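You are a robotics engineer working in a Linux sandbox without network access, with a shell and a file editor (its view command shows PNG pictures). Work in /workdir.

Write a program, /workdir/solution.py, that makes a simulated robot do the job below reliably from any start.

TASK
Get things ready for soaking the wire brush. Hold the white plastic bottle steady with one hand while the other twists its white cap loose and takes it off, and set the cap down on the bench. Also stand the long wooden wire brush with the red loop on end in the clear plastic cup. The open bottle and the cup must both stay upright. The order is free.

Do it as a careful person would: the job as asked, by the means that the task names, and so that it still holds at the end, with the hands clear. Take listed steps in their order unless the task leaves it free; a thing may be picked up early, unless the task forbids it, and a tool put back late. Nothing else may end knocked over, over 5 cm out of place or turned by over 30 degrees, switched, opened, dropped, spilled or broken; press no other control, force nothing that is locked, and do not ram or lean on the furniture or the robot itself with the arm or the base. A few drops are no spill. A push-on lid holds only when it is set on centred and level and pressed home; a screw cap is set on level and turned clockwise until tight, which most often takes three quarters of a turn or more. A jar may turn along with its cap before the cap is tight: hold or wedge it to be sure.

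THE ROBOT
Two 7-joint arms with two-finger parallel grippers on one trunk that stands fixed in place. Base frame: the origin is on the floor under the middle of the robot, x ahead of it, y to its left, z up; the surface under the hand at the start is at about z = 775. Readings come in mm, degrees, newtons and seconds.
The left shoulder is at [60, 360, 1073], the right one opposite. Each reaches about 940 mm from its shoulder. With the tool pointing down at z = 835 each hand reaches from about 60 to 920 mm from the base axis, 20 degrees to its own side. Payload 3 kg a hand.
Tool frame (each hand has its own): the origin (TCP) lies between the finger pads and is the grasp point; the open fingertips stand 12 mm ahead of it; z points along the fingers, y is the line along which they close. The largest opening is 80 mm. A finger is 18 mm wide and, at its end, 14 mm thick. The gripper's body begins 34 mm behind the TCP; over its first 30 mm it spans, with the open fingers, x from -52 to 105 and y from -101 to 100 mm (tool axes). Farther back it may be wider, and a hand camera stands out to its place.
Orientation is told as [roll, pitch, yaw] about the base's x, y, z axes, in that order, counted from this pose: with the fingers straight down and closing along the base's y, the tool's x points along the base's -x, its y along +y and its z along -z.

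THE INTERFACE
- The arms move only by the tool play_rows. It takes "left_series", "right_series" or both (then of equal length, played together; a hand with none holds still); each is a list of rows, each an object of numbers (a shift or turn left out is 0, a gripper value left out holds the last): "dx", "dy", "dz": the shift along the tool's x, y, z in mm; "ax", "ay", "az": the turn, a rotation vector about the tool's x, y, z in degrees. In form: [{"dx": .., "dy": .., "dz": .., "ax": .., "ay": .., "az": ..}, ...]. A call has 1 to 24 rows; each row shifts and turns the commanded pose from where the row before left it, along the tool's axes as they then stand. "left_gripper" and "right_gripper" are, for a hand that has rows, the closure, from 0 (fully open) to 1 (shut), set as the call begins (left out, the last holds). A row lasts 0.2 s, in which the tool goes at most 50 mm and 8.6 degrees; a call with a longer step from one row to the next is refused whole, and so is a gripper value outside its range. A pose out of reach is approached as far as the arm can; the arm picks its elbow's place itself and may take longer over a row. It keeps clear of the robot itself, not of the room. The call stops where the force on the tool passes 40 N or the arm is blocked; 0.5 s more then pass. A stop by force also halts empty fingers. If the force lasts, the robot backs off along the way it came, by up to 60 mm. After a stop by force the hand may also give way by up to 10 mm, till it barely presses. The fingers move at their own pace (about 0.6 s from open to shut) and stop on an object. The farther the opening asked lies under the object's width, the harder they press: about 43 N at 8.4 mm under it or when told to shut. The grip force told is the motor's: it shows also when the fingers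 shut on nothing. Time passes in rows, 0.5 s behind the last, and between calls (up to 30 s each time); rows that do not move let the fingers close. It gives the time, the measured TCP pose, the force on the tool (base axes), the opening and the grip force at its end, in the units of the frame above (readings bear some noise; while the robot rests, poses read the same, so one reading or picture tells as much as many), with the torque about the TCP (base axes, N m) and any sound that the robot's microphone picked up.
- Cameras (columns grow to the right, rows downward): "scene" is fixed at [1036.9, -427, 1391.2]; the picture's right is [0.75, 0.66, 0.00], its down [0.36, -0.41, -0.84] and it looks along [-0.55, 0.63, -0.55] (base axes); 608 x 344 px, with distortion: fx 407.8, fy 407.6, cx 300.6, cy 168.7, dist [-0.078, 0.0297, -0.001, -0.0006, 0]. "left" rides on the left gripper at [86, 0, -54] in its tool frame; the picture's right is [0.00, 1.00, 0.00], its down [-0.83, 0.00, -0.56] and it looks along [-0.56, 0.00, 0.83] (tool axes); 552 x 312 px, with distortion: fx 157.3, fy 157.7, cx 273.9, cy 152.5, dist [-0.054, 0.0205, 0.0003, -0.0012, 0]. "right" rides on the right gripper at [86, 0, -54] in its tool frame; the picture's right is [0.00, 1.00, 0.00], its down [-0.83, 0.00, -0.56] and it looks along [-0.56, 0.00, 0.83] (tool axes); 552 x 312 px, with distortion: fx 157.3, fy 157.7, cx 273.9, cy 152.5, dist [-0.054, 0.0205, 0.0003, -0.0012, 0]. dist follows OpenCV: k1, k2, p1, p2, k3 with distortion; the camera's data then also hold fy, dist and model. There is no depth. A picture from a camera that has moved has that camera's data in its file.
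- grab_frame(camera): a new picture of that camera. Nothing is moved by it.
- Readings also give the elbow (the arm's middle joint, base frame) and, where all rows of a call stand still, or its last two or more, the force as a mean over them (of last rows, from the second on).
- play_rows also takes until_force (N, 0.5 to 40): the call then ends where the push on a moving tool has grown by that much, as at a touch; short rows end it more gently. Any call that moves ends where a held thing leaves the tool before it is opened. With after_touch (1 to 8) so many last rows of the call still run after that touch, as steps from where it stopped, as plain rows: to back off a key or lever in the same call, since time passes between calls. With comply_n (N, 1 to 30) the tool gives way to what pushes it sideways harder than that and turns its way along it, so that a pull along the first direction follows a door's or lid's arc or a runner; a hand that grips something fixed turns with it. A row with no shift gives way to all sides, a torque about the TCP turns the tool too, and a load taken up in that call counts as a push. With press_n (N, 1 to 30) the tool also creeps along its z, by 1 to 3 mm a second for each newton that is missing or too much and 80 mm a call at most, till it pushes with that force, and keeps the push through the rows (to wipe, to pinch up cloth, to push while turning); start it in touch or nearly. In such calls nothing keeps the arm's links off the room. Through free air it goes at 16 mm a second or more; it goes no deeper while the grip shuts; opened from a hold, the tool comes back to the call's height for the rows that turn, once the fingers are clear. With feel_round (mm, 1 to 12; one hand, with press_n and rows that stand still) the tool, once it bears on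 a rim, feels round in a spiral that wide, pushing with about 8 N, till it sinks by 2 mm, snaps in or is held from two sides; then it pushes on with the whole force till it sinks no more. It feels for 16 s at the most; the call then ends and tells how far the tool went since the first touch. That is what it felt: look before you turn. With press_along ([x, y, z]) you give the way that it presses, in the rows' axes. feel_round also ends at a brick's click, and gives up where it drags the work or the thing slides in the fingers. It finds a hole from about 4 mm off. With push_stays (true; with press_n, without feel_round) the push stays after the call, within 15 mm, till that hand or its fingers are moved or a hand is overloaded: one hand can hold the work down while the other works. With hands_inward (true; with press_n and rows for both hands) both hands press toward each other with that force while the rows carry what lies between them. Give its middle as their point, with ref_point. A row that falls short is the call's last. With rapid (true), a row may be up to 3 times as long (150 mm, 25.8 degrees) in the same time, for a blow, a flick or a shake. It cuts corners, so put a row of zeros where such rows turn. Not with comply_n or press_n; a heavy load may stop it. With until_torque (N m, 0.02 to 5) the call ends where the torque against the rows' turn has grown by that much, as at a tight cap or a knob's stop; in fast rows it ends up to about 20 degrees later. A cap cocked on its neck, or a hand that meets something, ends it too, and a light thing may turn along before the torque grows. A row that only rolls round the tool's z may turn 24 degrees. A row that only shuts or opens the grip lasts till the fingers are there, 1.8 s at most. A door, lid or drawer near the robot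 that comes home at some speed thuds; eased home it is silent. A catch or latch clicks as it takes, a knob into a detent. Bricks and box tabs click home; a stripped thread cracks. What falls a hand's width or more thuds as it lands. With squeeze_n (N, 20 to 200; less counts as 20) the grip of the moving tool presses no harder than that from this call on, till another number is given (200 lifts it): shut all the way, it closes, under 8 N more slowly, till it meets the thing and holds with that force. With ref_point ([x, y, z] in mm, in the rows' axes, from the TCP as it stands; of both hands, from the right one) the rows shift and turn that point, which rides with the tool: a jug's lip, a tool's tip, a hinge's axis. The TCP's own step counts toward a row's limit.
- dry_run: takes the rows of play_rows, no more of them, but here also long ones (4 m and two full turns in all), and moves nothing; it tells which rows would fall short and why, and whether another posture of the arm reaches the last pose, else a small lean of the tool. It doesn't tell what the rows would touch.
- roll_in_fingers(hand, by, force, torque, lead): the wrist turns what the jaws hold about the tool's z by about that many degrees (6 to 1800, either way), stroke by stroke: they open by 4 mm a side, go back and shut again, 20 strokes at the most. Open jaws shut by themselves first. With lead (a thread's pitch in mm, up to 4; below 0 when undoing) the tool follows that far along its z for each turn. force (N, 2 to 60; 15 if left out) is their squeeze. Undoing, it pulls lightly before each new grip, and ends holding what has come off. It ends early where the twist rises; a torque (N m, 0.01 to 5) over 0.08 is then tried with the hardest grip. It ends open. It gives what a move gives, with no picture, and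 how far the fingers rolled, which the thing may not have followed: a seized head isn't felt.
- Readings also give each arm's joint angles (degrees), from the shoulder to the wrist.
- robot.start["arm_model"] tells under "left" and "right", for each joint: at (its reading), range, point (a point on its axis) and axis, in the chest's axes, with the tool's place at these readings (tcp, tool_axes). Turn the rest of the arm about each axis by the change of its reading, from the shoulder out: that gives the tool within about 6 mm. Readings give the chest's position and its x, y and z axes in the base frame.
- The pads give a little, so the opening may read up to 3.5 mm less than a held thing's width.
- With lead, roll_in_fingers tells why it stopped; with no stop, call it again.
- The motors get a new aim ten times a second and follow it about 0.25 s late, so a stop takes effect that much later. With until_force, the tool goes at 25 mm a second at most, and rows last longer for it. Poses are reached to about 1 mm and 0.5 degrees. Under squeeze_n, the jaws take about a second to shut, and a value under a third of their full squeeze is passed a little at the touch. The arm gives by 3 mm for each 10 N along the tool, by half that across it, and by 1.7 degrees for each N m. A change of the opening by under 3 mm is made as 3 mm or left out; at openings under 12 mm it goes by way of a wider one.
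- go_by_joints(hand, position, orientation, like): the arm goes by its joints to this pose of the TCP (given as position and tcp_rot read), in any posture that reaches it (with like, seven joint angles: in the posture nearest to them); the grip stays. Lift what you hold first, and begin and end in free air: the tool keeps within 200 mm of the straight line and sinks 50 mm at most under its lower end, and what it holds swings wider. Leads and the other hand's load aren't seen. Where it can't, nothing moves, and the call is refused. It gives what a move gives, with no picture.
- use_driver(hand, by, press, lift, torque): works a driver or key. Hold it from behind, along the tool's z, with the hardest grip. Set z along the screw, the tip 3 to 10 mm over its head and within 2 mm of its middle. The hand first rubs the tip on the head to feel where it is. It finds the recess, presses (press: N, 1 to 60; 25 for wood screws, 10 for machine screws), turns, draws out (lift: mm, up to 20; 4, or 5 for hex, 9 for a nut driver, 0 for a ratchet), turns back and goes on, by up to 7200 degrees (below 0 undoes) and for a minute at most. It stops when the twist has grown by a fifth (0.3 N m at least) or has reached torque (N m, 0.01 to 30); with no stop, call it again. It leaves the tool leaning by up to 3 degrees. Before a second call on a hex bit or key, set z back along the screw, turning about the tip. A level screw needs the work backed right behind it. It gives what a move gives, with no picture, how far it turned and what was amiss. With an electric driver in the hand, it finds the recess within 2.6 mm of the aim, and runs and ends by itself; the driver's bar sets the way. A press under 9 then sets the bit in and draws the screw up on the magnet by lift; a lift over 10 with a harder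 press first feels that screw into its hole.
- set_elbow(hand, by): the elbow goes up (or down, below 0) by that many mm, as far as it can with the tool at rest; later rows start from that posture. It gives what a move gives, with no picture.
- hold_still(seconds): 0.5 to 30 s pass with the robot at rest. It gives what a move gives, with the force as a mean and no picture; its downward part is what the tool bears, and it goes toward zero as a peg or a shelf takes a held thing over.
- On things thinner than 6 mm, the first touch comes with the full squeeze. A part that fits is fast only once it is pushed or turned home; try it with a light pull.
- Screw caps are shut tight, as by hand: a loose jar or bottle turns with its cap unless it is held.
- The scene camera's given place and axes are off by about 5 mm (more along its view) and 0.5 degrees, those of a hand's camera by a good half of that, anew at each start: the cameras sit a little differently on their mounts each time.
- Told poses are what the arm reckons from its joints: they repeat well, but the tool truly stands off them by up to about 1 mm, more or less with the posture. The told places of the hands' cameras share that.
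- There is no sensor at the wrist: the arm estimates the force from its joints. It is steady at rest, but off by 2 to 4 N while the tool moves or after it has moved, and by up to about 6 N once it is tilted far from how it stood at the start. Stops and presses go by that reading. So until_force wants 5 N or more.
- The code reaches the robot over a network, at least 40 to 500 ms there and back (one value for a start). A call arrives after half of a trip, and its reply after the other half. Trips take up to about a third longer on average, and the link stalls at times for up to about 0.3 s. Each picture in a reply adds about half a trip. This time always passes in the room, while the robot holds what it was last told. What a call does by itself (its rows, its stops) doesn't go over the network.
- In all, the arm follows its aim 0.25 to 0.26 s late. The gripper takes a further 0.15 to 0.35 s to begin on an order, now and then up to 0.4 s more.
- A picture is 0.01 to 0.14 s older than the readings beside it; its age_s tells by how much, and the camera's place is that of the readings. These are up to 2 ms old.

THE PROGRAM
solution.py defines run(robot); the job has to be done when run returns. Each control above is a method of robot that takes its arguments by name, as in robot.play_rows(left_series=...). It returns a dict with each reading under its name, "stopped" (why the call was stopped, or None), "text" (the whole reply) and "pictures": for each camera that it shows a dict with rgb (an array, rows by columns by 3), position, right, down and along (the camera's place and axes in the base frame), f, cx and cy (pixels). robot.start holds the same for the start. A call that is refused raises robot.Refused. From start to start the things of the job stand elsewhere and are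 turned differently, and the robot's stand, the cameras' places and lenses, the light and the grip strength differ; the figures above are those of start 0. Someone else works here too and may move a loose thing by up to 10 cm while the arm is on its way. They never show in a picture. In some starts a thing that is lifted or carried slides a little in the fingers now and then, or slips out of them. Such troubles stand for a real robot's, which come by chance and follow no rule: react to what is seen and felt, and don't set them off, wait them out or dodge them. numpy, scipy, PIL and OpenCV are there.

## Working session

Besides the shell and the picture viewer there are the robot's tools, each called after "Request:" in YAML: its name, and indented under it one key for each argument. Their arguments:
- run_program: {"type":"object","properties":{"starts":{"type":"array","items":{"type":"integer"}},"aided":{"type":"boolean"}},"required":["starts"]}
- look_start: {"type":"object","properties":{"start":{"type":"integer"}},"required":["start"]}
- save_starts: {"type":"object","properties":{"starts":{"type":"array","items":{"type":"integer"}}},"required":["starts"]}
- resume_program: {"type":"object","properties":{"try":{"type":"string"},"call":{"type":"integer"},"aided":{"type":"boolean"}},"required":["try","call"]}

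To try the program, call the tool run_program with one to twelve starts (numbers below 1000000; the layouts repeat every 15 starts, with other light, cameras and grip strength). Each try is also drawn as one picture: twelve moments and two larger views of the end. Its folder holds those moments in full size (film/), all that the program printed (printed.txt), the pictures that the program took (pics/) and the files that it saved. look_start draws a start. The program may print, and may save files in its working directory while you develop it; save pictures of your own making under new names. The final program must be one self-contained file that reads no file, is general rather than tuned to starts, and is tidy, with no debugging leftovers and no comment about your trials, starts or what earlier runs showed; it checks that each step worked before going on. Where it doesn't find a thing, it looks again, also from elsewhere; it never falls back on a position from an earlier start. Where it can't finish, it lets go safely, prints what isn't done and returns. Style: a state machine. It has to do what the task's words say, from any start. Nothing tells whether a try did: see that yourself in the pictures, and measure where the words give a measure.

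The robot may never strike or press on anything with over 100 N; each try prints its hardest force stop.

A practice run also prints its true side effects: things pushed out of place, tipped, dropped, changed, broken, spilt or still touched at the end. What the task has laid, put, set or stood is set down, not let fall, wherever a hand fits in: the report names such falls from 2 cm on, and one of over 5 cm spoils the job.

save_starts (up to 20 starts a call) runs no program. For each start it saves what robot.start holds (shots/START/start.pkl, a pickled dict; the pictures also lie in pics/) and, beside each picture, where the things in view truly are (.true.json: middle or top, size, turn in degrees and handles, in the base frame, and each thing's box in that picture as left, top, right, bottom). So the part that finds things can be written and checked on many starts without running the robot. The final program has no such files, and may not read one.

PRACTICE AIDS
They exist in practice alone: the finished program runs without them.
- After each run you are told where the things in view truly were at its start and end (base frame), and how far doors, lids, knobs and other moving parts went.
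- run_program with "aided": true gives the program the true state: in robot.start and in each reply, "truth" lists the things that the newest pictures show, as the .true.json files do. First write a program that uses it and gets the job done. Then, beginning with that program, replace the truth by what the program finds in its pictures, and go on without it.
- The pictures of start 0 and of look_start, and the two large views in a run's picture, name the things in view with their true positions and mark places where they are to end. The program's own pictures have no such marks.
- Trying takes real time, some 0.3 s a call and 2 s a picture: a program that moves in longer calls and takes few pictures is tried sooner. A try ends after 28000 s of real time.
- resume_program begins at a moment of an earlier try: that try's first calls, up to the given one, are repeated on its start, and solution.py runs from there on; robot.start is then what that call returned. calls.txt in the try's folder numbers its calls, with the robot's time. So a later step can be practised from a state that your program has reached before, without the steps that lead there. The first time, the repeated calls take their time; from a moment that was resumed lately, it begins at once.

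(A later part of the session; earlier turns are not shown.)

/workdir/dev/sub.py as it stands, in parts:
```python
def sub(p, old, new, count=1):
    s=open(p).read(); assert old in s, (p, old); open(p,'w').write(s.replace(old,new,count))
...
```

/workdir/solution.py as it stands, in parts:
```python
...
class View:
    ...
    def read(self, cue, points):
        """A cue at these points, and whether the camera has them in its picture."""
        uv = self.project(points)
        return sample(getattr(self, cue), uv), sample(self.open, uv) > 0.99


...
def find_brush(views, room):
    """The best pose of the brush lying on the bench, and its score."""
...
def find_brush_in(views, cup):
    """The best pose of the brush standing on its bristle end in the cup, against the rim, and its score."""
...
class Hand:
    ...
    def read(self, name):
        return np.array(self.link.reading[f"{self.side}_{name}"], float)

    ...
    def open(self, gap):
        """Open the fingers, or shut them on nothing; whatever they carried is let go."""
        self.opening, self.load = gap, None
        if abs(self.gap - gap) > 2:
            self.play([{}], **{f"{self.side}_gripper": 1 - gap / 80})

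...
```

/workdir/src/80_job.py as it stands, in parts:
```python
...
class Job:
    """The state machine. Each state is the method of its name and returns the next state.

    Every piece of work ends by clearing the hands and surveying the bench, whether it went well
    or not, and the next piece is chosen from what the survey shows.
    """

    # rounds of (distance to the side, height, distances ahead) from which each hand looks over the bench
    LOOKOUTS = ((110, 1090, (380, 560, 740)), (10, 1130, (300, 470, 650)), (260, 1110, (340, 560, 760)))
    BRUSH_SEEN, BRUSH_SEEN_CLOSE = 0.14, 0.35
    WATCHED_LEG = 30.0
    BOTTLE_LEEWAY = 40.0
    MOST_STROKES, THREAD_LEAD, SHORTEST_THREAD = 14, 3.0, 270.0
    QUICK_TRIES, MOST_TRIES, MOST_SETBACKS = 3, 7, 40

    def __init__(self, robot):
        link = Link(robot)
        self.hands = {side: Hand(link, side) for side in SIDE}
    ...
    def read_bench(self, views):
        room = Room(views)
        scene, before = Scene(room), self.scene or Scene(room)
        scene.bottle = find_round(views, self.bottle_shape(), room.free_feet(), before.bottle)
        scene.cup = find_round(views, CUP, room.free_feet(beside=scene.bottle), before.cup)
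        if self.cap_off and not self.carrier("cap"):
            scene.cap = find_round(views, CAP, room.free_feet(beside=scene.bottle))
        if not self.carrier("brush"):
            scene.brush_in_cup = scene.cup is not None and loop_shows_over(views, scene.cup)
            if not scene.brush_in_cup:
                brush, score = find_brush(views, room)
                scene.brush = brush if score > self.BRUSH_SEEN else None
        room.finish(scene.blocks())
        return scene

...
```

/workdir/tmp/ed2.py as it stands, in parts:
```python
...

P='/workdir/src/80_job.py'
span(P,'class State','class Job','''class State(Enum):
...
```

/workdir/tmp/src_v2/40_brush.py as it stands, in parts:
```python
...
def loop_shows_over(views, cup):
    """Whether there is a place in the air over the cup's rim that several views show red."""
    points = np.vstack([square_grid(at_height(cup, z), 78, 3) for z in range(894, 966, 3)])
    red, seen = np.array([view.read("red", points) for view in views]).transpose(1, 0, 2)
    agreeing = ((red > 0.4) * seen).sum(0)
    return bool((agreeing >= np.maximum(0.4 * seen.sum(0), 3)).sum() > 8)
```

```bash
cd /workdir; cat src/60_arm.py src/70_hand.py; cat dev/hook.py dev/build.sh dev/replay.py
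```

```text
# ---------------------------------------------------------------- the arms' shape and reach

HAND_CAMERA = np.array([86.0, 0.0, -54.0])


def as_spheres(points):
    return np.c_[points, np.zeros(len(points))]


def hand_body():
    """Spheres (x, y, z, radius) that cover the hand without its fingers, in its tool frame."""
    boxes = [((-21, -101, -40), (21, 101, -34)), ((-31, -101, -100), (31, 101, -55)),
             ((-52, -17, -80), (-31, 17, -42)), ((76, -13, -80), (106, 13, -48))]
    lumps = [(0, 0, -135, 50), (0, 0, -175, 48), (0, -66, -122, 33), (0, 66, -122, 33), (55, 0, -82, 12)]
    return np.vstack([as_spheres(box_points(low, high, 22)) for low, high in boxes] + [lumps])


HAND_BODY = hand_body()


def hand_fingers(gap):
    finger = np.vstack([box_points((-9, gap / 2, -6), (9, gap / 2 + 14, 12), 20),
                        box_points((-10, gap / 2 + 8, -34), (10, gap / 2 + 26, -15), 20)])
    return as_spheres(np.vstack([finger, finger * [1, -1, 1]]))


class Arm:
    """Kinematics of one arm, for many postures at once."""

    WRIST_BACK, WRIST_OFFSET, FULL_STRETCH = 207.0, 88.0, 712.0
    # distances from the wrist toward the elbow, and toward the side on which the forearm bulges
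    FOREARM = ((340, 0), (270, 0), (205, 12), (140, 55), (70, 78), (0, 85), (0, 35), (0, -15))
    RADII = np.array([85, 70, 72, 66, 64, 50, 48, 53, 52, 54, 52, 52, 52])

    def __init__(self, start, side):
        model = start["arm_model"][side]
        chest = Pose(np.array(start["chest position"], float), np.array(start["chest axes"], float).T)
        self.side = side
        self.zero = np.array(model["at"])
        self.low, self.high = np.array(model["range"]).T
        self.points = place(chest, model["point"])
        self.axes = np.array(model["axis"]) @ chest.R.T
        self.axes /= np.linalg.norm(self.axes, axis=1, keepdims=True)
        self.tool = compose(chest, Pose(model["tcp"], Rotation.from_matrix(model["tool_axes"]).as_matrix().T))
        self.seeds = np.array([(swing, 20, twist, 110, roll, 60, spin) for swing, twist in ((20, 0), (80, -50))
                               for roll in (-110, 0, 110) for spin in (-150, -45, 60)], float)

    def forward(self, q):
        """Tool poses, and a point on each joint's axis and that axis."""
        R, shift = np.tile(np.eye(3), (len(q), 1, 1)), np.zeros((len(q), 3))
        points, axes = np.empty((2, len(q), 7, 3))
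        for j in range(7):
            points[:, j], axes[:, j] = R @ self.points[j] + shift, R @ self.axes[j]
            R = R @ turn(self.axes[j], q[:, j] - self.zero[j])
            shift = points[:, j] - R @ self.points[j]
        return Pose(R @ self.tool.p + shift, R @ self.tool.R), points, axes

    def solve(self, goal, q, steps):
        """Postures near q that reach the goals, kept off the joints' ends, and whether they do."""
        for left in range(steps, -1, -1):
            tool, points, axes = self.forward(q)
            miss = np.hstack([(goal.p - tool.p) / 300,
                              Rotation.from_matrix(goal.R @ tool.R.transpose(0, 2, 1)).as_rotvec()])
            if left == 0:
                return q, np.linalg.norm(miss, axis=1) < 0.008
            Jt = np.concatenate([np.cross(axes, tool.p[:, None] - points) / 300, axes], 2)
            J = Jt.transpose(0, 2, 1)
            ease = (np.maximum(self.low + 35 - q, 0) - np.maximum(q - self.high + 35, 0)) * 0.005 * (left > 3)
            change = ease + (Jt @ np.linalg.solve(J @ Jt + 1e-3 * np.eye(6),
                                                  miss[..., None] - J @ ease[..., None]))[..., 0]
            change *= np.minimum(1, 0.35 / (np.abs(change).max(1, keepdims=True) + 1e-9))
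            q = np.clip(q + np.degrees(change), self.low, self.high)

    def leeway(self, q):
        return np.minimum(q - self.low, self.high - q).min(-1)

    def links(self, q):
        """Middles of the spheres (RADII) that cover the arm from the elbow to the wrist."""
        tool, points, axes = self.forward(q)
        elbow, wrist = points[:, 3], points[:, 4]
        inward, bulge = SIDE[self.side] * axes[:, 4], -SIDE[self.side] * axes[:, 5]
        fore = [wrist + back * inward + out * bulge for back, out in self.FOREARM]
        near, far = (tool.p - (self.WRIST_BACK + back) * tool.R[:, :, 2] for back in (0, 42))
        return np.stack([elbow, points[:, 2], *fore, (wrist + near) / 2 - 5 * bulge, near, far], 1)

    def spheres(self, q, gap):
        """Spheres (x, y, z, radius) that cover the arm and its hand in one posture."""
        q, shape = np.atleast_2d(q), np.vstack([HAND_BODY, hand_fingers(gap)])
        tool = self.forward(q)[0]
        hand = np.c_[shape[:, :3] @ tool.R[0].T + tool.p[0], shape[:, 3]]
        return np.vstack([np.c_[self.links(q)[0], self.RADII], hand])

    def slack(self, pose):
        """How much of the arm's length is to spare at a tool pose."""
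        x, y, z = ((self.points[0] - pose.p) @ pose.R).T
        return self.FULL_STRETCH - np.hypot(np.hypot(x, y) - self.WRIST_OFFSET, z + self.WRIST_BACK)

    def gate(self, pose, height):
        """The pose at a height over this one, drawn in toward the robot until it is well in reach."""
        gate = Pose(at_height(pose.p, max(height, pose.p[2])), pose.R)
        for _ in range(30):
            if self.slack(gate) > 45:
                break
            gate = shifted(gate, [-15, 0, 0])
        return gate

# ---------------------------------------------------------------- moving a hand

WIDTHS = {"bottle": (66, 78), "bottle's top": (22, 38), "cap": (26, 38),
          "brush": (7, 36), "brush with its loop": (24.8, 30)}


class Setback(Exception):
    """A step did not come out as meant."""


class Link:
    """The robot's controls and its newest readings."""

    def __init__(self, robot):
        self.robot, self.reading = robot, robot.start

    def call(self, control, tries=1, **arguments):
        try:
            reply = getattr(self.robot, control)(**arguments)
        except self.robot.Refused as refusal:
            if tries > 1:
                return self.call(control, tries - 1, **arguments)
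            raise Setback(f"{control} was refused: {refusal}") from None
        if "left_position" in reply:
            self.reading = reply
        return reply


def rows_between(start, goal, step, spin):
    """Equal rows from one tool pose to another, of at most step mm and spin degrees."""
    swing = Rotation.from_matrix(start.R.T @ goal.R).as_rotvec(degrees=True)
    count = int(np.ceil(max(np.linalg.norm(goal.p - start.p) / step, np.linalg.norm(swing) / spin, 1)))
    shifts = [between(start, goal, i / count).R.T @ (goal.p - start.p) for i in range(count)]
    return [dict(zip(("dx", "dy", "dz", "ax", "ay", "az"), (np.r_[shift, swing] / count).tolist()))
            for shift in shifts]


def rows_along(poses, step, spin):
    return [row for start, goal in zip(poses, poses[1:]) for row in rows_between(start, goal, step, spin)]


class Hand:
    """One arm with its gripper and camera. It remembers the way by which it came in from above.

    load names the thing that it carries, and grip is the pose of a carried brush in the tool frame.
    """

    REST_POSTURE = (0, 0, 0, 125, 0, 60, 0)
    GUARD = 12.0

    def __init__(self, link, side):
        self.link, self.side = link, side
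        self.arm = Arm(link.robot.start, side)
        self.rest = Pose(np.array([400.0, SIDE[side] * 480.0, HIGH_WITH_BRUSH]), DOWN)
        self.mount_error = np.zeros(3)
        self.opening = self.gap
        self.way_out = []
        self.load = self.grip = None

    def read(self, name):
        return np.array(self.link.reading[f"{self.side}_{name}"], float)

    @property
    def pose(self):
        return Pose(self.read("position"), Rotation.from_euler("xyz", self.read("tcp_rot"), True).as_matrix() @ DOWN)

    @property
    def gap(self):
        return float(self.read("finger_gap"))

    @property
    def posture(self):
        return self.read("joint angles")

    @property
    def spheres(self):
        return self.arm.spheres(self.posture, self.gap)

    @property
    def parked(self):
        return self.is_at(self.rest, 8)

    def lowest_at(self, pose):
        """The height of the lowest point of the hand, or of a brush in it, at a pose."""
        points = [HAND_BODY[:, :3], hand_fingers(self.gap)[:, :3]]
        if self.load == "brush":
            points.append(place(self.grip, BRUSH_SHAPE))
        return place(pose, np.vstack(points))[:, 2].min()

    def look(self):
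        picture = self.link.call("grab_frame", camera=self.side)["pictures"][self.side]
        return View(picture, self.pose, self.gap, self.mount_error)

    def play(self, rows, **options):
        """Play rows, and tell why they were stopped, if they were."""
        for first in range(0, len(rows), 24):
            series = {f"{self.side}_series": rows[first:first + 24]}
            stopped = self.link.call("play_rows", **series, **options)["stopped"]
            if stopped:
                return stopped
        return None

    def is_at(self, goal, within=4.0):
        return np.linalg.norm(self.pose.p - goal.p) < within and angle_between(self.pose.R, goal.R) < within / 2

    def move(self, goal, step=25.0, gently=False, via=()):
        """Go straight to a pose, or by way of others; gently, the hand is slow and stops at a touch."""
        options = {"until_force": self.GUARD} if gently else {}
        for poses in ([*via, goal], [goal]):
            stopped = self.play(rows_along([self.pose, *poses], step, step / 3.5) + [{}], **options)
            if stopped:
                raise Setback(f"the {self.side} hand was {stopped}")
            if self.is_at(goal, 1.5):
                return
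        if not self.is_at(goal):
            raise Setback(f"the {self.side} hand fell short")

    def advance(self, goal, **options):
        """Move on into the room, to come back the same way."""
        self.way_out.append(self.pose)
        self.move(goal, **options)

    def feel_to(self, goal, force=6.0):
        """Creep to a pose or to a touch before it, and tell by how much the hand stopped short."""
        self.play(rows_between(self.pose, goal, 1.5, 2.0), until_force=force)
        return float(np.linalg.norm(self.pose.p - goal.p))

    def lower_to(self, goal):
        """Lower the hand until it bears on something, and take the push off again."""
        self.feel_to(goal)
        self.move(raised(self.pose, 0.8))

    def swing_to(self, goal, posture):
        """Go by the joints, from high enough up, to a pose and a posture."""
        height = HIGH_WITH_BRUSH if self.load == "brush" else HIGH
        if self.pose.p[2] < height - 20:
            self.move(self.arm.gate(self.pose, height))
        angles = Rotation.from_matrix(goal.R @ DOWN).as_euler("xyz", degrees=True)
        reply = self.link.call("go_by_joints", tries=3, hand=self.side, position=goal.p.tolist(),
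                               orientation=angles.tolist(), like=np.array(posture, float).tolist())
        if reply["stopped"] or not self.is_at(goal, 8):
            raise Setback(f"the {self.side} hand did not come round ({reply['stopped']})")

    def enter(self, route):
        """Go to the gate of a route, by its lead or else by a swing, if it is all in reach."""
        if self.load is None:
            self.open(route.opening)
        if not route.lead:
            try:
                self.swing_to(route.poses[0], route.postures[0])
            except Setback:
                self.park()
                self.swing_to(route.poses[0], route.postures[0])
        rows = rows_along([self.pose, *route.lead, *route.poses[1:]], 1000, 90)
        verdict = self.link.call("dry_run", **{f"{self.side}_series": rows})["text"]
        if "every row is in reach" not in verdict:
            raise Setback(f"the {self.side} hand would not reach: {verdict}")
        if route.lead:
            self.move(route.lead[-1], via=route.lead[:-1])

    def leave(self, keep=0):
        """Go back along the way in, until only so many of its poses are left."""
        while len(self.way_out) > keep:
            self.move(self.way_out.pop(), step=10.0 if self.pose.p[2] < 1000 else 25.0)

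    def park(self):
        self.leave()
        if not self.parked:
            self.swing_to(self.rest, self.REST_POSTURE)

    def open(self, gap):
        """Open the fingers, or shut them on nothing; whatever they carried is let go."""
        self.opening, self.load = gap, None
        if abs(self.gap - gap) > 2:
            self.play([{}], **{f"{self.side}_gripper": 1 - gap / 80})

    def let_go(self, gap):
        """Open in stages, so that a thing that was set down settles instead of following a finger."""
        for stage in (self.gap + 4, self.gap + 10, gap):
            self.open(stage)

    def shut_on(self, name):
        self.play([{}], squeeze_n=60, **{f"{self.side}_gripper": 1.0})
        self.play([{}])
        self.expect_grip(name)

    def grips(self, name):
        narrowest, widest = WIDTHS[name]
        return narrowest < self.gap < widest

    def expect_grip(self, name):
        if not self.grips(name):
            raise Setback(f"the {self.side} fingers are {self.gap:.0f} mm apart, so they don't hold the {name}")

# ---- dev only
import sys, pickle, time, warnings
warnings.simplefilter('ignore')
np.set_printoptions(suppress=True, precision=1, linewidth=200)
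TRUTH = {}
_call = Link.call
_n = [0]
_state = ['']
LOG = open('log.txt', 'w')
def log(*a): print(*a, file=LOG, flush=True)
JOB = []
def _links(h):
    if not JOB or JOB[0].scene is None: return ''
    hand = JOB[0].hands[h]
    g = JOB[0].scene.clearance(hand.arm.links(hand.posture[None])[0]) - hand.arm.RADII
    return f'L{g.argmin()}={g.min():.0f}' if g.min() < 40 else ''
def _hooked(self, control, tries=1, **a):
    for t in self.robot.start.get('truth') or []: TRUTH.setdefault(t['name'], t)
    r = _call(self, control, tries, **a)
    for t in r.get('truth') or []: TRUTH[t['name']] = t
    if control == 'grab_frame':
        _n[0] += 1
        pickle.dump(dict(pic=r['pictures'][a['camera']], truth=dict(TRUTH), cam=a['camera'], state=_state[0],
                         read={k: v for k, v in self.reading.items() if k not in ('pictures', 'truth')}),
                    open(f"shot_{_n[0]:03d}_{a['camera']}.pkl", 'wb'))
        log('   shot', _n[0], a['camera'])
    elif 'left_position' in r:
        h = a.get('hand') or ('left' if 'left_series' in a else 'right')
        log(f"   {r['clock']:.0f}s {control} {h} {np.array(r[h+'_position'])} F={np.array(r[h+'_contact_force'])} gap={r[h+'_finger_gap']} {_links(h)} {'G' if 'until_force' in a else ''} {(r['stopped'] or '')[:60]}")
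    return r
Link.call = _hooked
def _wrap_state(name):
    f = getattr(Job, name)
    def g(self):
        JOB[:] = [self]; _state[0] = name; t = time.process_time()
        log('==', name)
        try: return f(self)
        except Setback as e: log('!!', e); raise
        finally:
            log('   cpu', round(time.process_time() - t, 1))
            if name == 'prepare': log('mount', [h.mount_error for h in self.hands.values()])
            if name == 'survey' and self.scene:
                s = self.scene
                log('scene', s.bottle, s.cup, s.cap, s.brush and (s.brush.p, round(direction(s.brush))), s.brush_in_cup)
                log('truth', *[TRUTH[k]['centre'] for k in ('isopropyl bottle', 'rinse cup', 'isopropyl bottle cap', 'brass brush') if k in TRUTH])
            if name not in ('survey', 'choose', 'clear_hands', 'prepare', 'finish'): print(name, end=' ')
    setattr(Job, name, g)
for _s in State: _wrap_state(_s.name.lower())
def _wrap_fn(name, show):
    f = globals()[name]
    def g(*a, **k):
        r = f(*a, **k); log('   ', name, show(a, r)); return r
    globals()[name] = g
_fr = find_round
def find_round(views, thing, feet, last=None):
    r = _fr(views, thing._replace(enough=-9), feet)
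    if r is None: return None
    sc = outline_score(views, thing, r[None], 0, 14)[0]
    log('    round', thing.name, r[:2], f'{sc:.2f}', [round(float(outline_score([v], thing, square_grid(r, 5, 1), 0, 14).max()), 2) for v in views] if len(views) < 3 else '')
    return r if sc > thing.enough else None if last is None else _fr(views, thing, feet, last)
_wrap_fn('fit_brush', lambda a, r: f"{r[0].p} score {r[1]:.2f} centre {place(r[0],[0,0,11])} truth {TRUTH.get('brass brush',{}).get('centre')} turn {Rotation.from_matrix(a[1].R.T@r[0].R).as_rotvec(degrees=True)} tipshift {place(r[0],BRUSH_TIP)-place(a[1],BRUSH_TIP)}")
_rr = refine_round
def refine_round(views, thing, foot):
    r = _rr(views, thing, foot)
    if _state[0] in ('unscrew', 'hold_bottle', 'move_bottle', 'return_bottle') and sys._getframe(1).f_code.co_name == 'follow_bottle': log('    refine', r, 'from', foot, 'truth', TRUTH.get('isopropyl bottle', {}).get('centre'))
    return r
_enter = Hand.enter
def _e(self, route):
    log('   route', self.side, f'merit {route.merit:.0f}', [p.p for p in route.lead], [p.p for p in route.poses], 'yaw', round(yaw_of(route.poses[-1])), 'q', route.postures[-1]); _enter(self, route)
Hand.enter = _e
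_shut = Hand.shut_on
def _s(self, name):
    log('   q', self.posture, name, self.grip and (inverse(self.grip).p, 'flip', int(self.grip.R[0, 0] < 0))); _shut(self, name)
Hand.shut_on = _s
def direction(b): return np.degrees(np.arctan2(b.R[1,0],b.R[0,0]))
#!/bin/bash
# build.sh [extra files...]
cd /workdir; cat src/*.py "$@" > solution.py; python -m py_compile solution.py && wc -l solution.py; rm -rf __pycache__
exec(open('/workdir/dev/crop.py').read()); _sheet=sheet
exec(open('/workdir/dev/draw.py').read().split("if __na"+"me__")[0].replace("exec(open('/workdir/dev/data.py').read()); ",""))
def views_of(run,ns,ds=None):
    ds=ds or load(run); err=calib(ds); V=[]
    for n in ns:
        d=ds[n-1]; v=mk(d,err[d['cam']]); o=HANDS[d['cam']=='left']
        v.hide(ARMS[HANDS.index(o)].spheres(np.array(d['read'][o+'_joint angles']),d['read'][o+'_finger_gap'])); V.append(v)
    return V
def scene_at(run,i,cap_off=True,carried=None):
    j=Job.__new__(Job); j.cap_off=cap_off; j.scene=None; j.visits=Counter({State.TAKE_BRUSH:1}); j.brush_stood=True; j.carrier=lambda n:n==carried
    sc=j.read_bench(views_of(run,survey_shots(run)[i])); sc.bottle_home=sc.bottle; return sc
def first(g): return next(iter(g),None)
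```

```bash
cd /workdir; cat dev/sub.py; cat dev/shots.py; ls runs/035_start106 | head -50; cat dev/exp.py tmp/e2.py; tail -5 runs/035_start106/log.txt
```

```text
def sub(p, old, new, count=1):
    s=open(p).read(); assert old in s, (p, old); open(p,'w').write(s.replace(old,new,count))
def span(p, a, b, new):
    s=open(p).read(); i=s.index(a); j=s.index(b,i+1) if b else len(s); open(p,'w').write(s[:i]+new+s[j:])
import sys,pickle,glob,cv2,numpy as np
# shots.py out cols scale run n...
out,cols,sc,run=sys.argv[1],int(sys.argv[2]),float(sys.argv[3]),sys.argv[4]
ims=[]
for n in sys.argv[5:]:
    f=glob.glob(f'{run}/shot_{int(n):03d}_*.pkl')[0]; d=pickle.load(open(f,'rb'))
    im=cv2.resize(np.ascontiguousarray(np.asarray(d['pic']['rgb'],np.uint8)[...,::-1]),None,fx=sc,fy=sc,interpolation=cv2.INTER_CUBIC)
    cv2.putText(im,f"{n} {d['cam']} {d['state']}",(4,14),0,0.45,(0,255,255),1); ims.append(im)
while len(ims)%cols: ims.append(np.zeros_like(ims[0]))
cv2.imwrite(out,np.vstack([np.hstack(ims[i:i+cols]) for i in range(0,len(ims),cols)]))
calls.txt
film
film.png
log.txt
pics
printed.txt
shot_001_right.pkl
shot_002_right.pkl
shot_003_right.pkl
shot_004_left.pkl
shot_005_left.pkl
shot_006_left.pkl
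shot_007_right.pkl
shot_008_right.pkl
shot_009_right.pkl
shot_010_right.pkl
shot_011_right.pkl
shot_012_right.pkl
solution.py

# ---- experiment helpers
def setup(robot, k):
    if 'arm_model' not in robot.start:
        s = pickle.load(open(f'/workdir/shots/{k}/start.pkl', 'rb'))
        for key in ('arm_model', 'chest position', 'chest axes'): robot.start.setdefault(key, s[key])
    return Job(robot)
def rel(hand, name, note=''):
    hand.look(); t = TRUTH.get(name)
    print(f"{note:14s} tcp {hand.pose.p} gap {hand.gap} F {hand.read('grasp_force')}", t and (t['centre'], (np.array(t['centre']) - hand.pose.p) @ hand.pose.R, t.get('tilt'), t.get('yaw')))
DBG = {}
def ideal(k):
    import types
    g = dict(globals()); exec(open('/workdir/dev/layouts.py').read().replace("g=globals()", "g=Room.finish.__globals__").replace("HANDS", "SIDE"), g); return g['ideal_scene'](k)
def true_brush(hand):
    v = hand.look(); t = TRUTH['brass brush']
    guess = Pose(at_height(t['centre'], BENCH), turn('z', t['yaw'] + 90))
    return fit_brush([v], guess, KNOT, (2, 2, 0, 0, 0, 1.5))[0]
DBG = {}
def ideal(k):
    g = dict(globals()); exec(open('/workdir/dev/layouts.py').read().replace("g=globals()", "g=Room.finish.__globals__").replace("HANDS", "SIDE"), g); return g['ideal_scene'](k)
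def run(robot):
    job = setup(robot, 1); hand = job.hands['right']; N = 'brass brush'; sc = ideal(1).changed(brush=None, cap=None)
    hand.mount_error = np.array([0, -.5, 1.6]); _state[0] = 'drop'
    hand.load = 'brush'; hand.grip = inverse(grasp_at(LOOP_GRIP - 5, 70))
    fits = [fit_brush([hand.look()], compose(hand.pose, inverse(grasp_at(LOOP_GRIP - 5, t))), np.array([-73., 0, 8]), (3, 1.5, 2, 4, 9, 5)) for t in (70, 90, 110)]
    hand.grip = compose(inverse(hand.pose), max(fits, key=lambda f: f[1])[0])
    paths = []
    for d, slope, x, y in itertools.product(range(0, 360, 15), SLOPES, (680, 720), (-20, 20)):
        R = turn('z', d) @ turn('y', slope) @ turn('x', ROLL)
        b = Pose(np.array([x, y, 795.0]) + 85 * heading(d) - R @ STICK_END, R); g = compose(b, inverse(hand.grip))
        paths.append((-0.5 * slope, [raised(g, 150), g, shifted(g, -50 * g.R[:, 2]), raised(shifted(g, -50 * g.R[:, 2]), 100)]))
    for r in itertools.islice(find_routes(sc, [hand.arm], paths, 60, (), 5, 1180, limit=600), 6):
        try: hand.enter(r); break
        except Setback as e: print(e)
    hand.move(r.poses[2]); print(compose(hand.pose, hand.grip).R)
    hand.open(70); hand.move(r.poses[3]); hand.move(r.poses[4]); hand.park(); _state[0] = 'survey'
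    for side, h in job.hands.items():
        h.open(80)
        for x in (380, 560, 740): h.move(h.arm.gate(Pose(np.array([x, SIDE[side] * 110, 1090.]), DOWN), 1090)); h.look()
        h.park()
    t = TRUTH[N]; print(t); c = np.array(t['centre']); _state[0] = 'close'
    if t['tilt'] > 5:
        for yaw, z in ((0, 930), (90, 900), (180 - 1, 900)):
            try: hand.swing_to(Pose(at_height(c, 1100), pointing_down(yaw)), hand.REST_POSTURE); hand.move(Pose(at_height(c, z), pointing_down(yaw)), gently=True); hand.look()
            except Setback as e: print(e)
   shot 11 right
   636s play_rows right [ 664.6   -2.4 1099.2] F=[ 0.5 -0.6 -0.1] gap=79.7   
   639s go_by_joints right [ 725.    -2.5 1100. ] F=[ 0.6  0.  -2. ] gap=79.7   
   648s play_rows right [724.9  -2.6 900.1] F=[1.4 0.4 0.5] gap=79.7  G 
   shot 12 right
```

```bash
cd /workdir; python dev/shots.py tmp/a.png 2 1.5 runs/035_start106 9 10 11 12; cat runs/035_start106/printed.txt | tail -8
```

```text
[[-0.2  1.   0.1]
 [ 0.8  0.3 -0.5]
 [-0.5  0.  -0.9]]
{'name': 'brass brush', 'centre': [725.0, -3.0, 804.0], 'size': [41.0, 208.0, 22.0], 'yaw': -156.0, 'tilt': 165, 'foot_top_z': [766.0, 842.0]}
```

View /workdir/tmp/a.png

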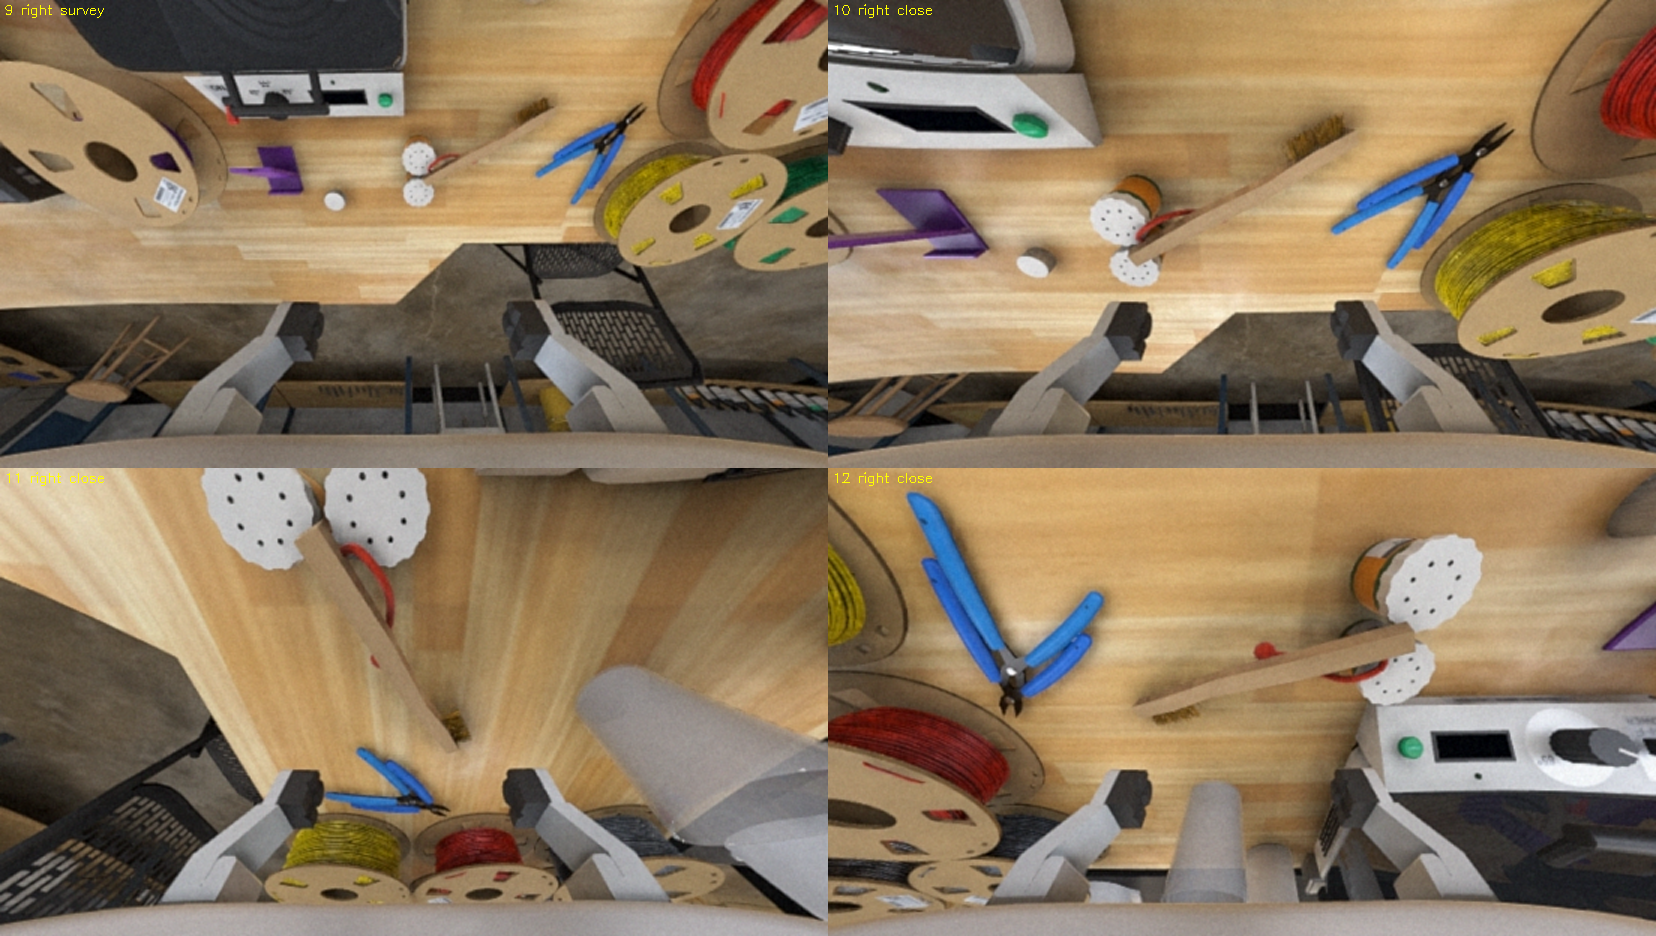

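```bash
cd /workdir; cat > tmp/ed.py <<'E'
exec(open('dev/sub.py').read())
sub('src/80_job.py','''            scene.brush_in_cup = scene.cup is not None and loop_shows_over(views, scene.cup)
            if not scene.brush_in_cup:
                brush, score = find_brush(views, room)
                scene.brush = brush if score > self.BRUSH_SEEN else None
''','''            brush, lying = find_brush(views, room)
            standing = 0 if scene.cup is None else find_brush_in(views, scene.cup)[1]
            scene.brush_in_cup = standing / self.BRUSH_SEEN_STANDING > max(lying / self.BRUSH_SEEN, 1)
            scene.brush = brush if lying > self.BRUSH_SEEN and not scene.brush_in_cup else None
''')
sub('src/80_job.py','BRUSH_SEEN, BRUSH_SEEN_CLOSE = 0.14, 0.35','BRUSH_SEEN, BRUSH_SEEN_STANDING, BRUSH_SEEN_CLOSE = 0.18, 0.1, 0.35')
E
python tmp/ed.py; dev/build.sh dev/hook.py; awk 'length>120' src/*.py; python -m pyflakes solution.py 2>/dev/null | head; cat dev/crop.py; cat dev/data.py; cat dev/brief.py; ls runs | tail -12; ls tmp | head -100
```

```text
1939 solution.py
# crop.py out run name half scale cols n... : crops round a true thing
exec(open('/workdir/dev/data.py').read())
def crops(run,name,half,S,ns,dz=0):
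    out=[]
    for n in ns:
        d=pickle.load(open(glob.glob(f'{run}/shot_{int(n):03d}_*.pkl')[0],'rb')); v=mk(d)
        c=v.project(np.array(d['truth'][name]['centre'])+dz*UP)
        im=cv2.getRectSubPix(np.ascontiguousarray(np.asarray(v.rgb,np.uint8)),(2*half,2*half),tuple(map(float,np.clip(c,0,[551,311]))))
        im=cv2.resize(im,None,fx=S,fy=S,interpolation=cv2.INTER_CUBIC); cv2.putText(im,f"{n}{d['cam'][0]}",(3,13),0,.45,(255,255,0),1); out.append(im)
    return out
def sheet(f,ims,cols):
    ims=ims+[ims[0]*0]*(-len(ims)%cols); save(f,np.vstack([np.hstack(ims[i:i+cols]) for i in range(0,len(ims),cols)]))
def survey_shots(run):
    S=[];last=None
    for i,d in enumerate(load(run)):
        if d['state']=='survey':
            if last!='survey': S.append([])
            S[-1].append(i+1)
        last=d['state']
    return S
import glob,pickle,json,sys,time,re
import numpy as np
DBG={}
def held_at(g): return inverse(g).p[0]
for f in sorted(glob.glob('/workdir/src/[1-8]*.py')): exec(compile(open(f).read().replace('take.merit))\n','take.merit)); DBG[id(found[-1].poses)] = pushed\n').replace('least + 5)):\n                    yield route','least + 5)):\n                    DBG[id(route.poses)] = dragged; yield route'),f,'exec'))
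HANDS=('left','right')
np.set_printoptions(suppress=True,precision=1,linewidth=170)
def tool_of(r,h): return Pose(np.array(r[h+'_position'],float),Rotation.from_euler('xyz',r[h+'_tcp_rot'],degrees=True).as_matrix()@DOWN)
def mk(d,err=np.zeros(3)):
    h=d['cam']
    v=View(d['pic'],tool_of(d['read'],h),d['read'][h+'_finger_gap'],err)
    v.cam=h; v.truth=d['truth']; v.rgb=d['pic']['rgb']; v.d=d
    return v
def load(run,n=None): return [pickle.load(open(f,'rb')) for f in sorted(glob.glob(run+'/shot_*.pkl'))[:n]]
def calib(ds,n=2):
    return {h:find_mount_error([mk(d) for d in [d for d in ds if d['cam']==h and d['read'][h+'_finger_gap']>70][:n]]) for h in HANDS}
def run_views(run,n=None):
    ds=load(run,n); err=calib(ds)
    return [mk(d,err[d['cam']]) for d in ds],err
def save(f,rgb): cv2.imwrite(f,np.ascontiguousarray(np.clip(rgb,0,255).astype(np.uint8)[...,::-1]))
def brush_truth(t):
    t=t['brass brush']; return Pose(at_height(t['centre'],BENCH),turn('z',t['yaw']+90))
def direction(b): return np.degrees(np.arctan2(b.R[1,0],b.R[0,0]))
# brief.py runs/NNN* : one compact block per try
import sys,re
for run in sys.argv[1:]:
    L=open(run+'/log.txt').read().split('\n'); st=''; out=[]; clock=0; sc={}
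    for l in L:
        m=re.match(r'\s+(\d+)s ',l)
        if m: clock=m[1]
        if l.startswith('== '):
            st=l[3:]
            if st not in ('choose','clear_hands','prepare','finish','back_off'): out.append('|' if st=='survey' else st)
        elif l.startswith('!!'): out.append('!!('+l[3:90]+')')
        elif st=='survey':
            m=re.match(r'\s+round (\w+) \[.*\] (-?[\d.]+)',l)
            if m: sc.setdefault(m[1],[]).append(m[2][1:])
            m=re.match(r'\s+fit_brush .* score ([\d.-]+)',l)
            if m: sc.setdefault('brush',[]).append(m[1][1:])
        m=re.match(r"\s+q .*\] brush.*\(array\(\[\s*([-\d.]+).*'flip', (\d)",l)
        if m and st!='pass_brush': out.append(f'@{m[1]}f{m[2]}')
        m=re.match(r'\s+cpu ([\d.]+)',l)
        if m and float(m[1])>25: out.append(f'cpu{m[1]}')
    print(run[5:],f'{clock}s',*out); print('     ',*[k+' '+''.join(v) for k,v in sc.items()])
031_start14
032_start14
033_start12
033_start13
033_start7
034_start105
034_start106
034_start107
034_start108
034_start109
034_start13
035_start106
65_plan_drag.py
65_plan_old.py
a.png
a.txt
a0.png
a1.png
a2.png
b.png
b.txt
c1.py
c2.py
c3.py
c4.py
cal3.py
cal3_0.txt
cal3_1.txt
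close1.py
cupm.py
dbg.py
e1.py
e2.py
e2a.py
ed.py
ed1.py
ed2.py
ed3.py
incup.py
list.py
m.png
m0.png
m12.png
m6.png
mc
o0.txt
o1
o1.txt
o2
pad1.py
pad2.py
pad3.py
pad4.py
pad5.py
padref.pkl
plan_all.py
prof.py
r1.py
r2.py
room.py
room_0.png
room_1.png
room_2.png
room_4.png
room_5.png
room_6.png
src_v1
src_v2
t.py
t1.py
t2.py
t3.py
t4.py
t5.py
t6.py
```

```bash
cd /workdir; cat dev/mc.py tmp/plan_all.py dev/layouts.py; ls tmp/mc
```

```text
# mc.py part parts kind n : planner success after random moves
exec(open('/workdir/tmp/plan_all.py').read().split("if __name__")[0])
def legal(sc,what):
    if what=='brush':
        pts=place(sc.brush,BRUSH_SHAPE); return sc.clearance(pts,{'brush'}).min()>4 and sc.room._look_up(sc.room.bench.astype(float),pts).min()>.5
    f=getattr(sc,what); return sc.clearance((f+15*UP)[None],{what})[0]>46 and sc.room._look_up(sc.room.bench.astype(float),f+ring(40,0,8)).min()>.5
def moved(sc,what,rnd,kind):
    for _ in range(500):
        d=rnd.uniform(50,100)*heading(rnd.uniform(0,360))
        if kind=='drop': new=sc.changed(brush=Pose(at_height((sc.brush.p+sc.cup)/2+rnd.normal(size=3)*90,BENCH),turn('z',rnd.uniform(0,360))))
        else: new=sc.changed(**{what: shifted(sc.brush,d) if what=='brush' else getattr(sc,what)+d})
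        if legal(new,what): return new
def cases(kind,n):
    for i in range(n):
        k=i%15; yield i,k,np.random.default_rng(i)
if __name__=='__main__':
    part,parts,kind,n=int(sys.argv[1]),int(sys.argv[2]),sys.argv[3],int(sys.argv[4]); base={}
    for i,k,rnd in cases(kind,n):
        if k%parts!=part: continue
        t=time.time(); out=[]
        if kind=='drop':
            if k not in base: base[k]=bottle_plan(ideal_scene(k),[])
            sc=moved(base[k],'brush',rnd,kind)
        elif kind=='brush':
            if k not in base: base[k]=bottle_plan(ideal_scene(k),[])
            sc=moved(base[k],'brush',rnd,kind)
        else:
            sc=moved(ideal_scene(k),kind,rnd,kind); sc=sc and bottle_plan(sc,out)
        if sc is None: continue
        pickle.dump({a:b for a,b in vars(sc).items() if a!='room'}|{'brush':tuple(sc.brush)},open(f'/workdir/tmp/mc/{kind}_{i}.pkl','wb'))
        ok=brush_plan(sc,out) and sc.cap is not None
        print(i,k,'OK ' if ok else 'BAD',f'{time.time()-t:.0f}s',' '.join(o.split()[0] for o in out),flush=True)
exec(open('/workdir/dev/draw.py').read().split("if __na"+"me__")[0])
def first(g):
    return next(iter(g),None)
def options(sc,home):
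    j=Job.__new__(Job); j.scene=sc; j.arms=ARMS
    for n,(st,plans) in enumerate(j.ways_to_get_brush()):
        yield {'TAKE_BRUSH':'take','PUSH_BRUSH':'push','DRAG_BRUSH':'drag','TAKE_CAP':'cap','MOVE_BOTTLE':'bottle'}[st.name],n,plans
def brush_plan(sc,out):
    home=sc.bottle_home
    for step in range(5):
      t=time.time()
      for kind,n,plans in options(sc,home):
        r=first(plans)
        if r is None: continue
        T=f'#{n}[{time.time()-t:.0f}s]'
        if kind[:4]=='take':
            g=compose(inverse(r.poses[-1]),sc.brush); fl=int(g.R[0,0]<0)
            out.append(f"  {kind}@{held_at(g):.0f}f{fl}{T} {desc(r)}"); return True
        if kind=='cap':
            c=first(cap_routes(sc,r.arm,r.poses[1],r.postures[1])); out.append(f'  cap{T}')
            if not c: return False
            sc=sc.changed(cap=at_height(c.poses[-1].p,BENCH))
        elif kind=='bottle':
            to=at_height(r.poses[-1].p,BENCH); out.append(f'  bottle{distance(to,home):.0f}{T}'); sc=sc.changed(bottle=to)
        else:
            b=DBG[id(r.poses)]; at=place(inverse(sc.brush),r.poses[2].p)[0]
            out.append(f"  {kind}@{at:.0f}{T} op={r.opening} {(b.p-sc.brush.p).round()} {angle_between(b.R,sc.brush.R):.0f}deg {desc(r)}"); sc=sc.changed(brush=b)
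        break
      else:
        out.append(f"  NONE[{time.time()-t:.0f}s]"); return False
def bottle_plan(sc,out):
    t=time.time(); home=sc.bottle; sc=sc.changed(bottle_home=home)
    hold=first(hold_routes(sc,ARMS,10))
    if not hold:
        m=first(room_making_routes(sc,ARMS,hold_routes))
        if m:
            to=at_height(m.poses[-1].p,BENCH); out.append(f"  move{distance(to,home):.0f} to {to[:2]}"); sc=sc.changed(bottle=to); hold=first(hold_routes(sc,ARMS,10))
        else: hold=first(hold_routes(sc,ARMS,4)); out.append('  tight')
    if not hold: out.append('  NO-OPENING'); return sc
    tw=first(twist_routes(sc,ARMS,hold)); c=first(cap_routes(sc,tw.arm,raised(tw.poses[-1],CAP_LIFT),tw.postures[-1]))
    q=tw.arm.solve(stacked([raised(tw.poses[-1],CAP_LIFT)]),tw.postures[-1][None],10)[0][0]; e=first(exit_routes(sc,hold.arm,hold.poses[1],hold.postures[1],tw.arm.spheres(q,33)))
    out.append(f"  exit{e and (e.poses[1].p-e.poses[0].p)[:2].round()}m{e and round(e.merit)}".replace(' ',''))
    out.append(f"  hold[{time.time()-t:.0f}s] {desc(hold)} twist m={tw.merit:.0f} cap {c and c.poses[-1].p[:2]}")
    return sc.changed(cap=c and at_height(c.poses[-1].p,BENCH))
if __name__=='__main__':
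  for k in map(int,sys.argv[1:]):
    sc=ideal_scene(k); out=[f"== {k} {LAY[k]}"]; sc=bottle_plan(sc,out); brush_plan(sc,out)
    print('\n'.join(out),flush=True)
LAY={0:((530,115),(698,-48),(803,104,0),(0,0)),1:((376,-45),(538,32),(845,7,-79),(-150,0)),2:((557,-117),(618,29),(847,-133,-88),(-50,-100)),
3:((638,74),(705,-78),(883,-49,-102),(0,-50)),4:((652,-35),(635,102),(896,56,-86),(-50,0)),5:((410,-97),(427,80),(808,-57,-107),(-100,-50)),
6:((541,-86),(713,69),(531,91,79),(0,-50)),7:((525,48),(606,-88),(779,-55,-107),(-100,-50)),8:((520,-97),(652,-16),(823,-90,76),(0,-100)),
9:((409,81),(536,73),(819,-82,-87),(-100,-50)),10:((603,-7),(837,-40),(753,4,0),(-50,-100)),11:((581,-125),(715,-54),(595,54,92),(0,-100)),
12:((523,19),(642,40),(846,-54,80),(-50,-50)),13:((595,76),(707,-27),(803,54,0),(0,-50)),14:((411,81),(470,-91),(845,-1,-71),(-100,-50))}
def ideal_scene(k,grow=5):
    b,c,br,off=LAY[k]; o=np.array([*off,0.])
    r=Room.__new__(Room)
    index = np.stack(np.meshgrid(*map(np.arange, r.SHAPE[:2]), [0], indexing="ij"), -1)[:, :, 0]
    r.cells=r.CORNER+r.CELL*index; x,y,_=np.moveaxis(r.cells-o,-1,0)
    r.bench=(x>450)&(x<1080); r.views=[]
    r.blocks=r._blocks_at(r.DRYER_BULK,3,660+o[0],-240+o[1],0)
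    r.blocks+=[cylinder(np.array([x,y,0])+o,101,841) for x,y in((572,314),(773,326),(975,320),(580,516),(780,525))]
    r.blocks+=[cylinder(np.array([x,y,0])+o,23,827) for x,y in((890,-100),(940,-100))]
    r.blocks+=[Block(Pose(o+[490,-140,0],np.eye(3)),np.array([35,35]),3,855),Block(Pose(o+[920,165,0],np.eye(3)),np.array([60,50]),3,800)]
    r._canisters=lambda t:[]; r._carve=lambda s:r._heights([])+np.pad([[5]],((0,199),(0,259))); g=globals(); mc=g['mean_cue']; g['mean_cue']=lambda *a:np.ones(r.SHAPE[:2]); r.finish([]); g['mean_cue']=mc
    return Scene(r,at_height(b,775),at_height(c,775),Pose(at_height(br,775),turn('z',br[2]+90)))
START=pickle.load(open('/workdir/shots/0/start.pkl','rb'))
ARMS=[Arm(START,s) for s in HANDS]
def desc(r): return f"{r.arm.side} p={r.poses[-1].p.round()} yaw={yaw_of(r.poses[-1]):.0f} tilt={np.degrees(np.arccos(min(1,-r.poses[-1].R[2,2]))):.0f} m={r.merit:.0f} q={r.postures[-1].round()}"
brush_0.pkl
brush_0.txt
brush_1.pkl
brush_1.txt
brush_10.pkl
brush_11.pkl
brush_12.pkl
brush_13.pkl
brush_14.pkl
brush_15.pkl
brush_16.pkl
brush_17.pkl
brush_18.pkl
brush_19.pkl
brush_2.pkl
brush_20.pkl
brush_21.pkl
brush_22.pkl
brush_23.pkl
brush_24.pkl
brush_25.pkl
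brush_26.pkl
brush_27.pkl
brush_28.pkl
brush_29.pkl
brush_3.pkl
brush_30.pkl
brush_31.pkl
brush_32.pkl
brush_33.pkl
brush_34.pkl
brush_35.pkl
brush_36.pkl
brush_37.pkl
brush_38.pkl
brush_39.pkl
brush_4.pkl
brush_40.pkl
brush_41.pkl
brush_42.pkl
brush_43.pkl
brush_44.pkl
brush_45.pkl
brush_46.pkl
brush_47.pkl
brush_48.pkl
brush_49.pkl
brush_5.pkl
brush_50.pkl
brush_51.pkl
brush_52.pkl
brush_53.pkl
brush_54.pkl
brush_55.pkl
brush_56.pkl
brush_57.pkl
brush_58.pkl
brush_59.pkl
brush_6.pkl
brush_60.pkl
brush_61.pkl
brush_62.pkl
brush_63.pkl
brush_64.pkl
brush_65.pkl
brush_66.pkl
brush_67.pkl
brush_68.pkl
brush_69.pkl
brush_7.pkl
brush_70.pkl
brush_71.pkl
brush_72.pkl
brush_73.pkl
brush_74.pkl
brush_75.pkl
brush_76.pkl
brush_77.pkl
brush_78.pkl
brush_79.pkl
brush_8.pkl
brush_80.pkl
brush_81.pkl
brush_82.pkl
brush_83.pkl
brush_84.pkl
brush_85.pkl
brush_86.pkl
brush_87.pkl
brush_88.pkl
brush_89.pkl
brush_9.pkl
```

```bash
cd /workdir; cp -r src tmp/src_v3; (export OMP_NUM_THREADS=1; nohup sh -c 'for k in cup bottle drop; do nice python dev/mc.py 0 1 $k 45 > tmp/mc/$k.txt 2>&1; done' >/dev/null 2>&1 &); echo started
```

```text
started
```

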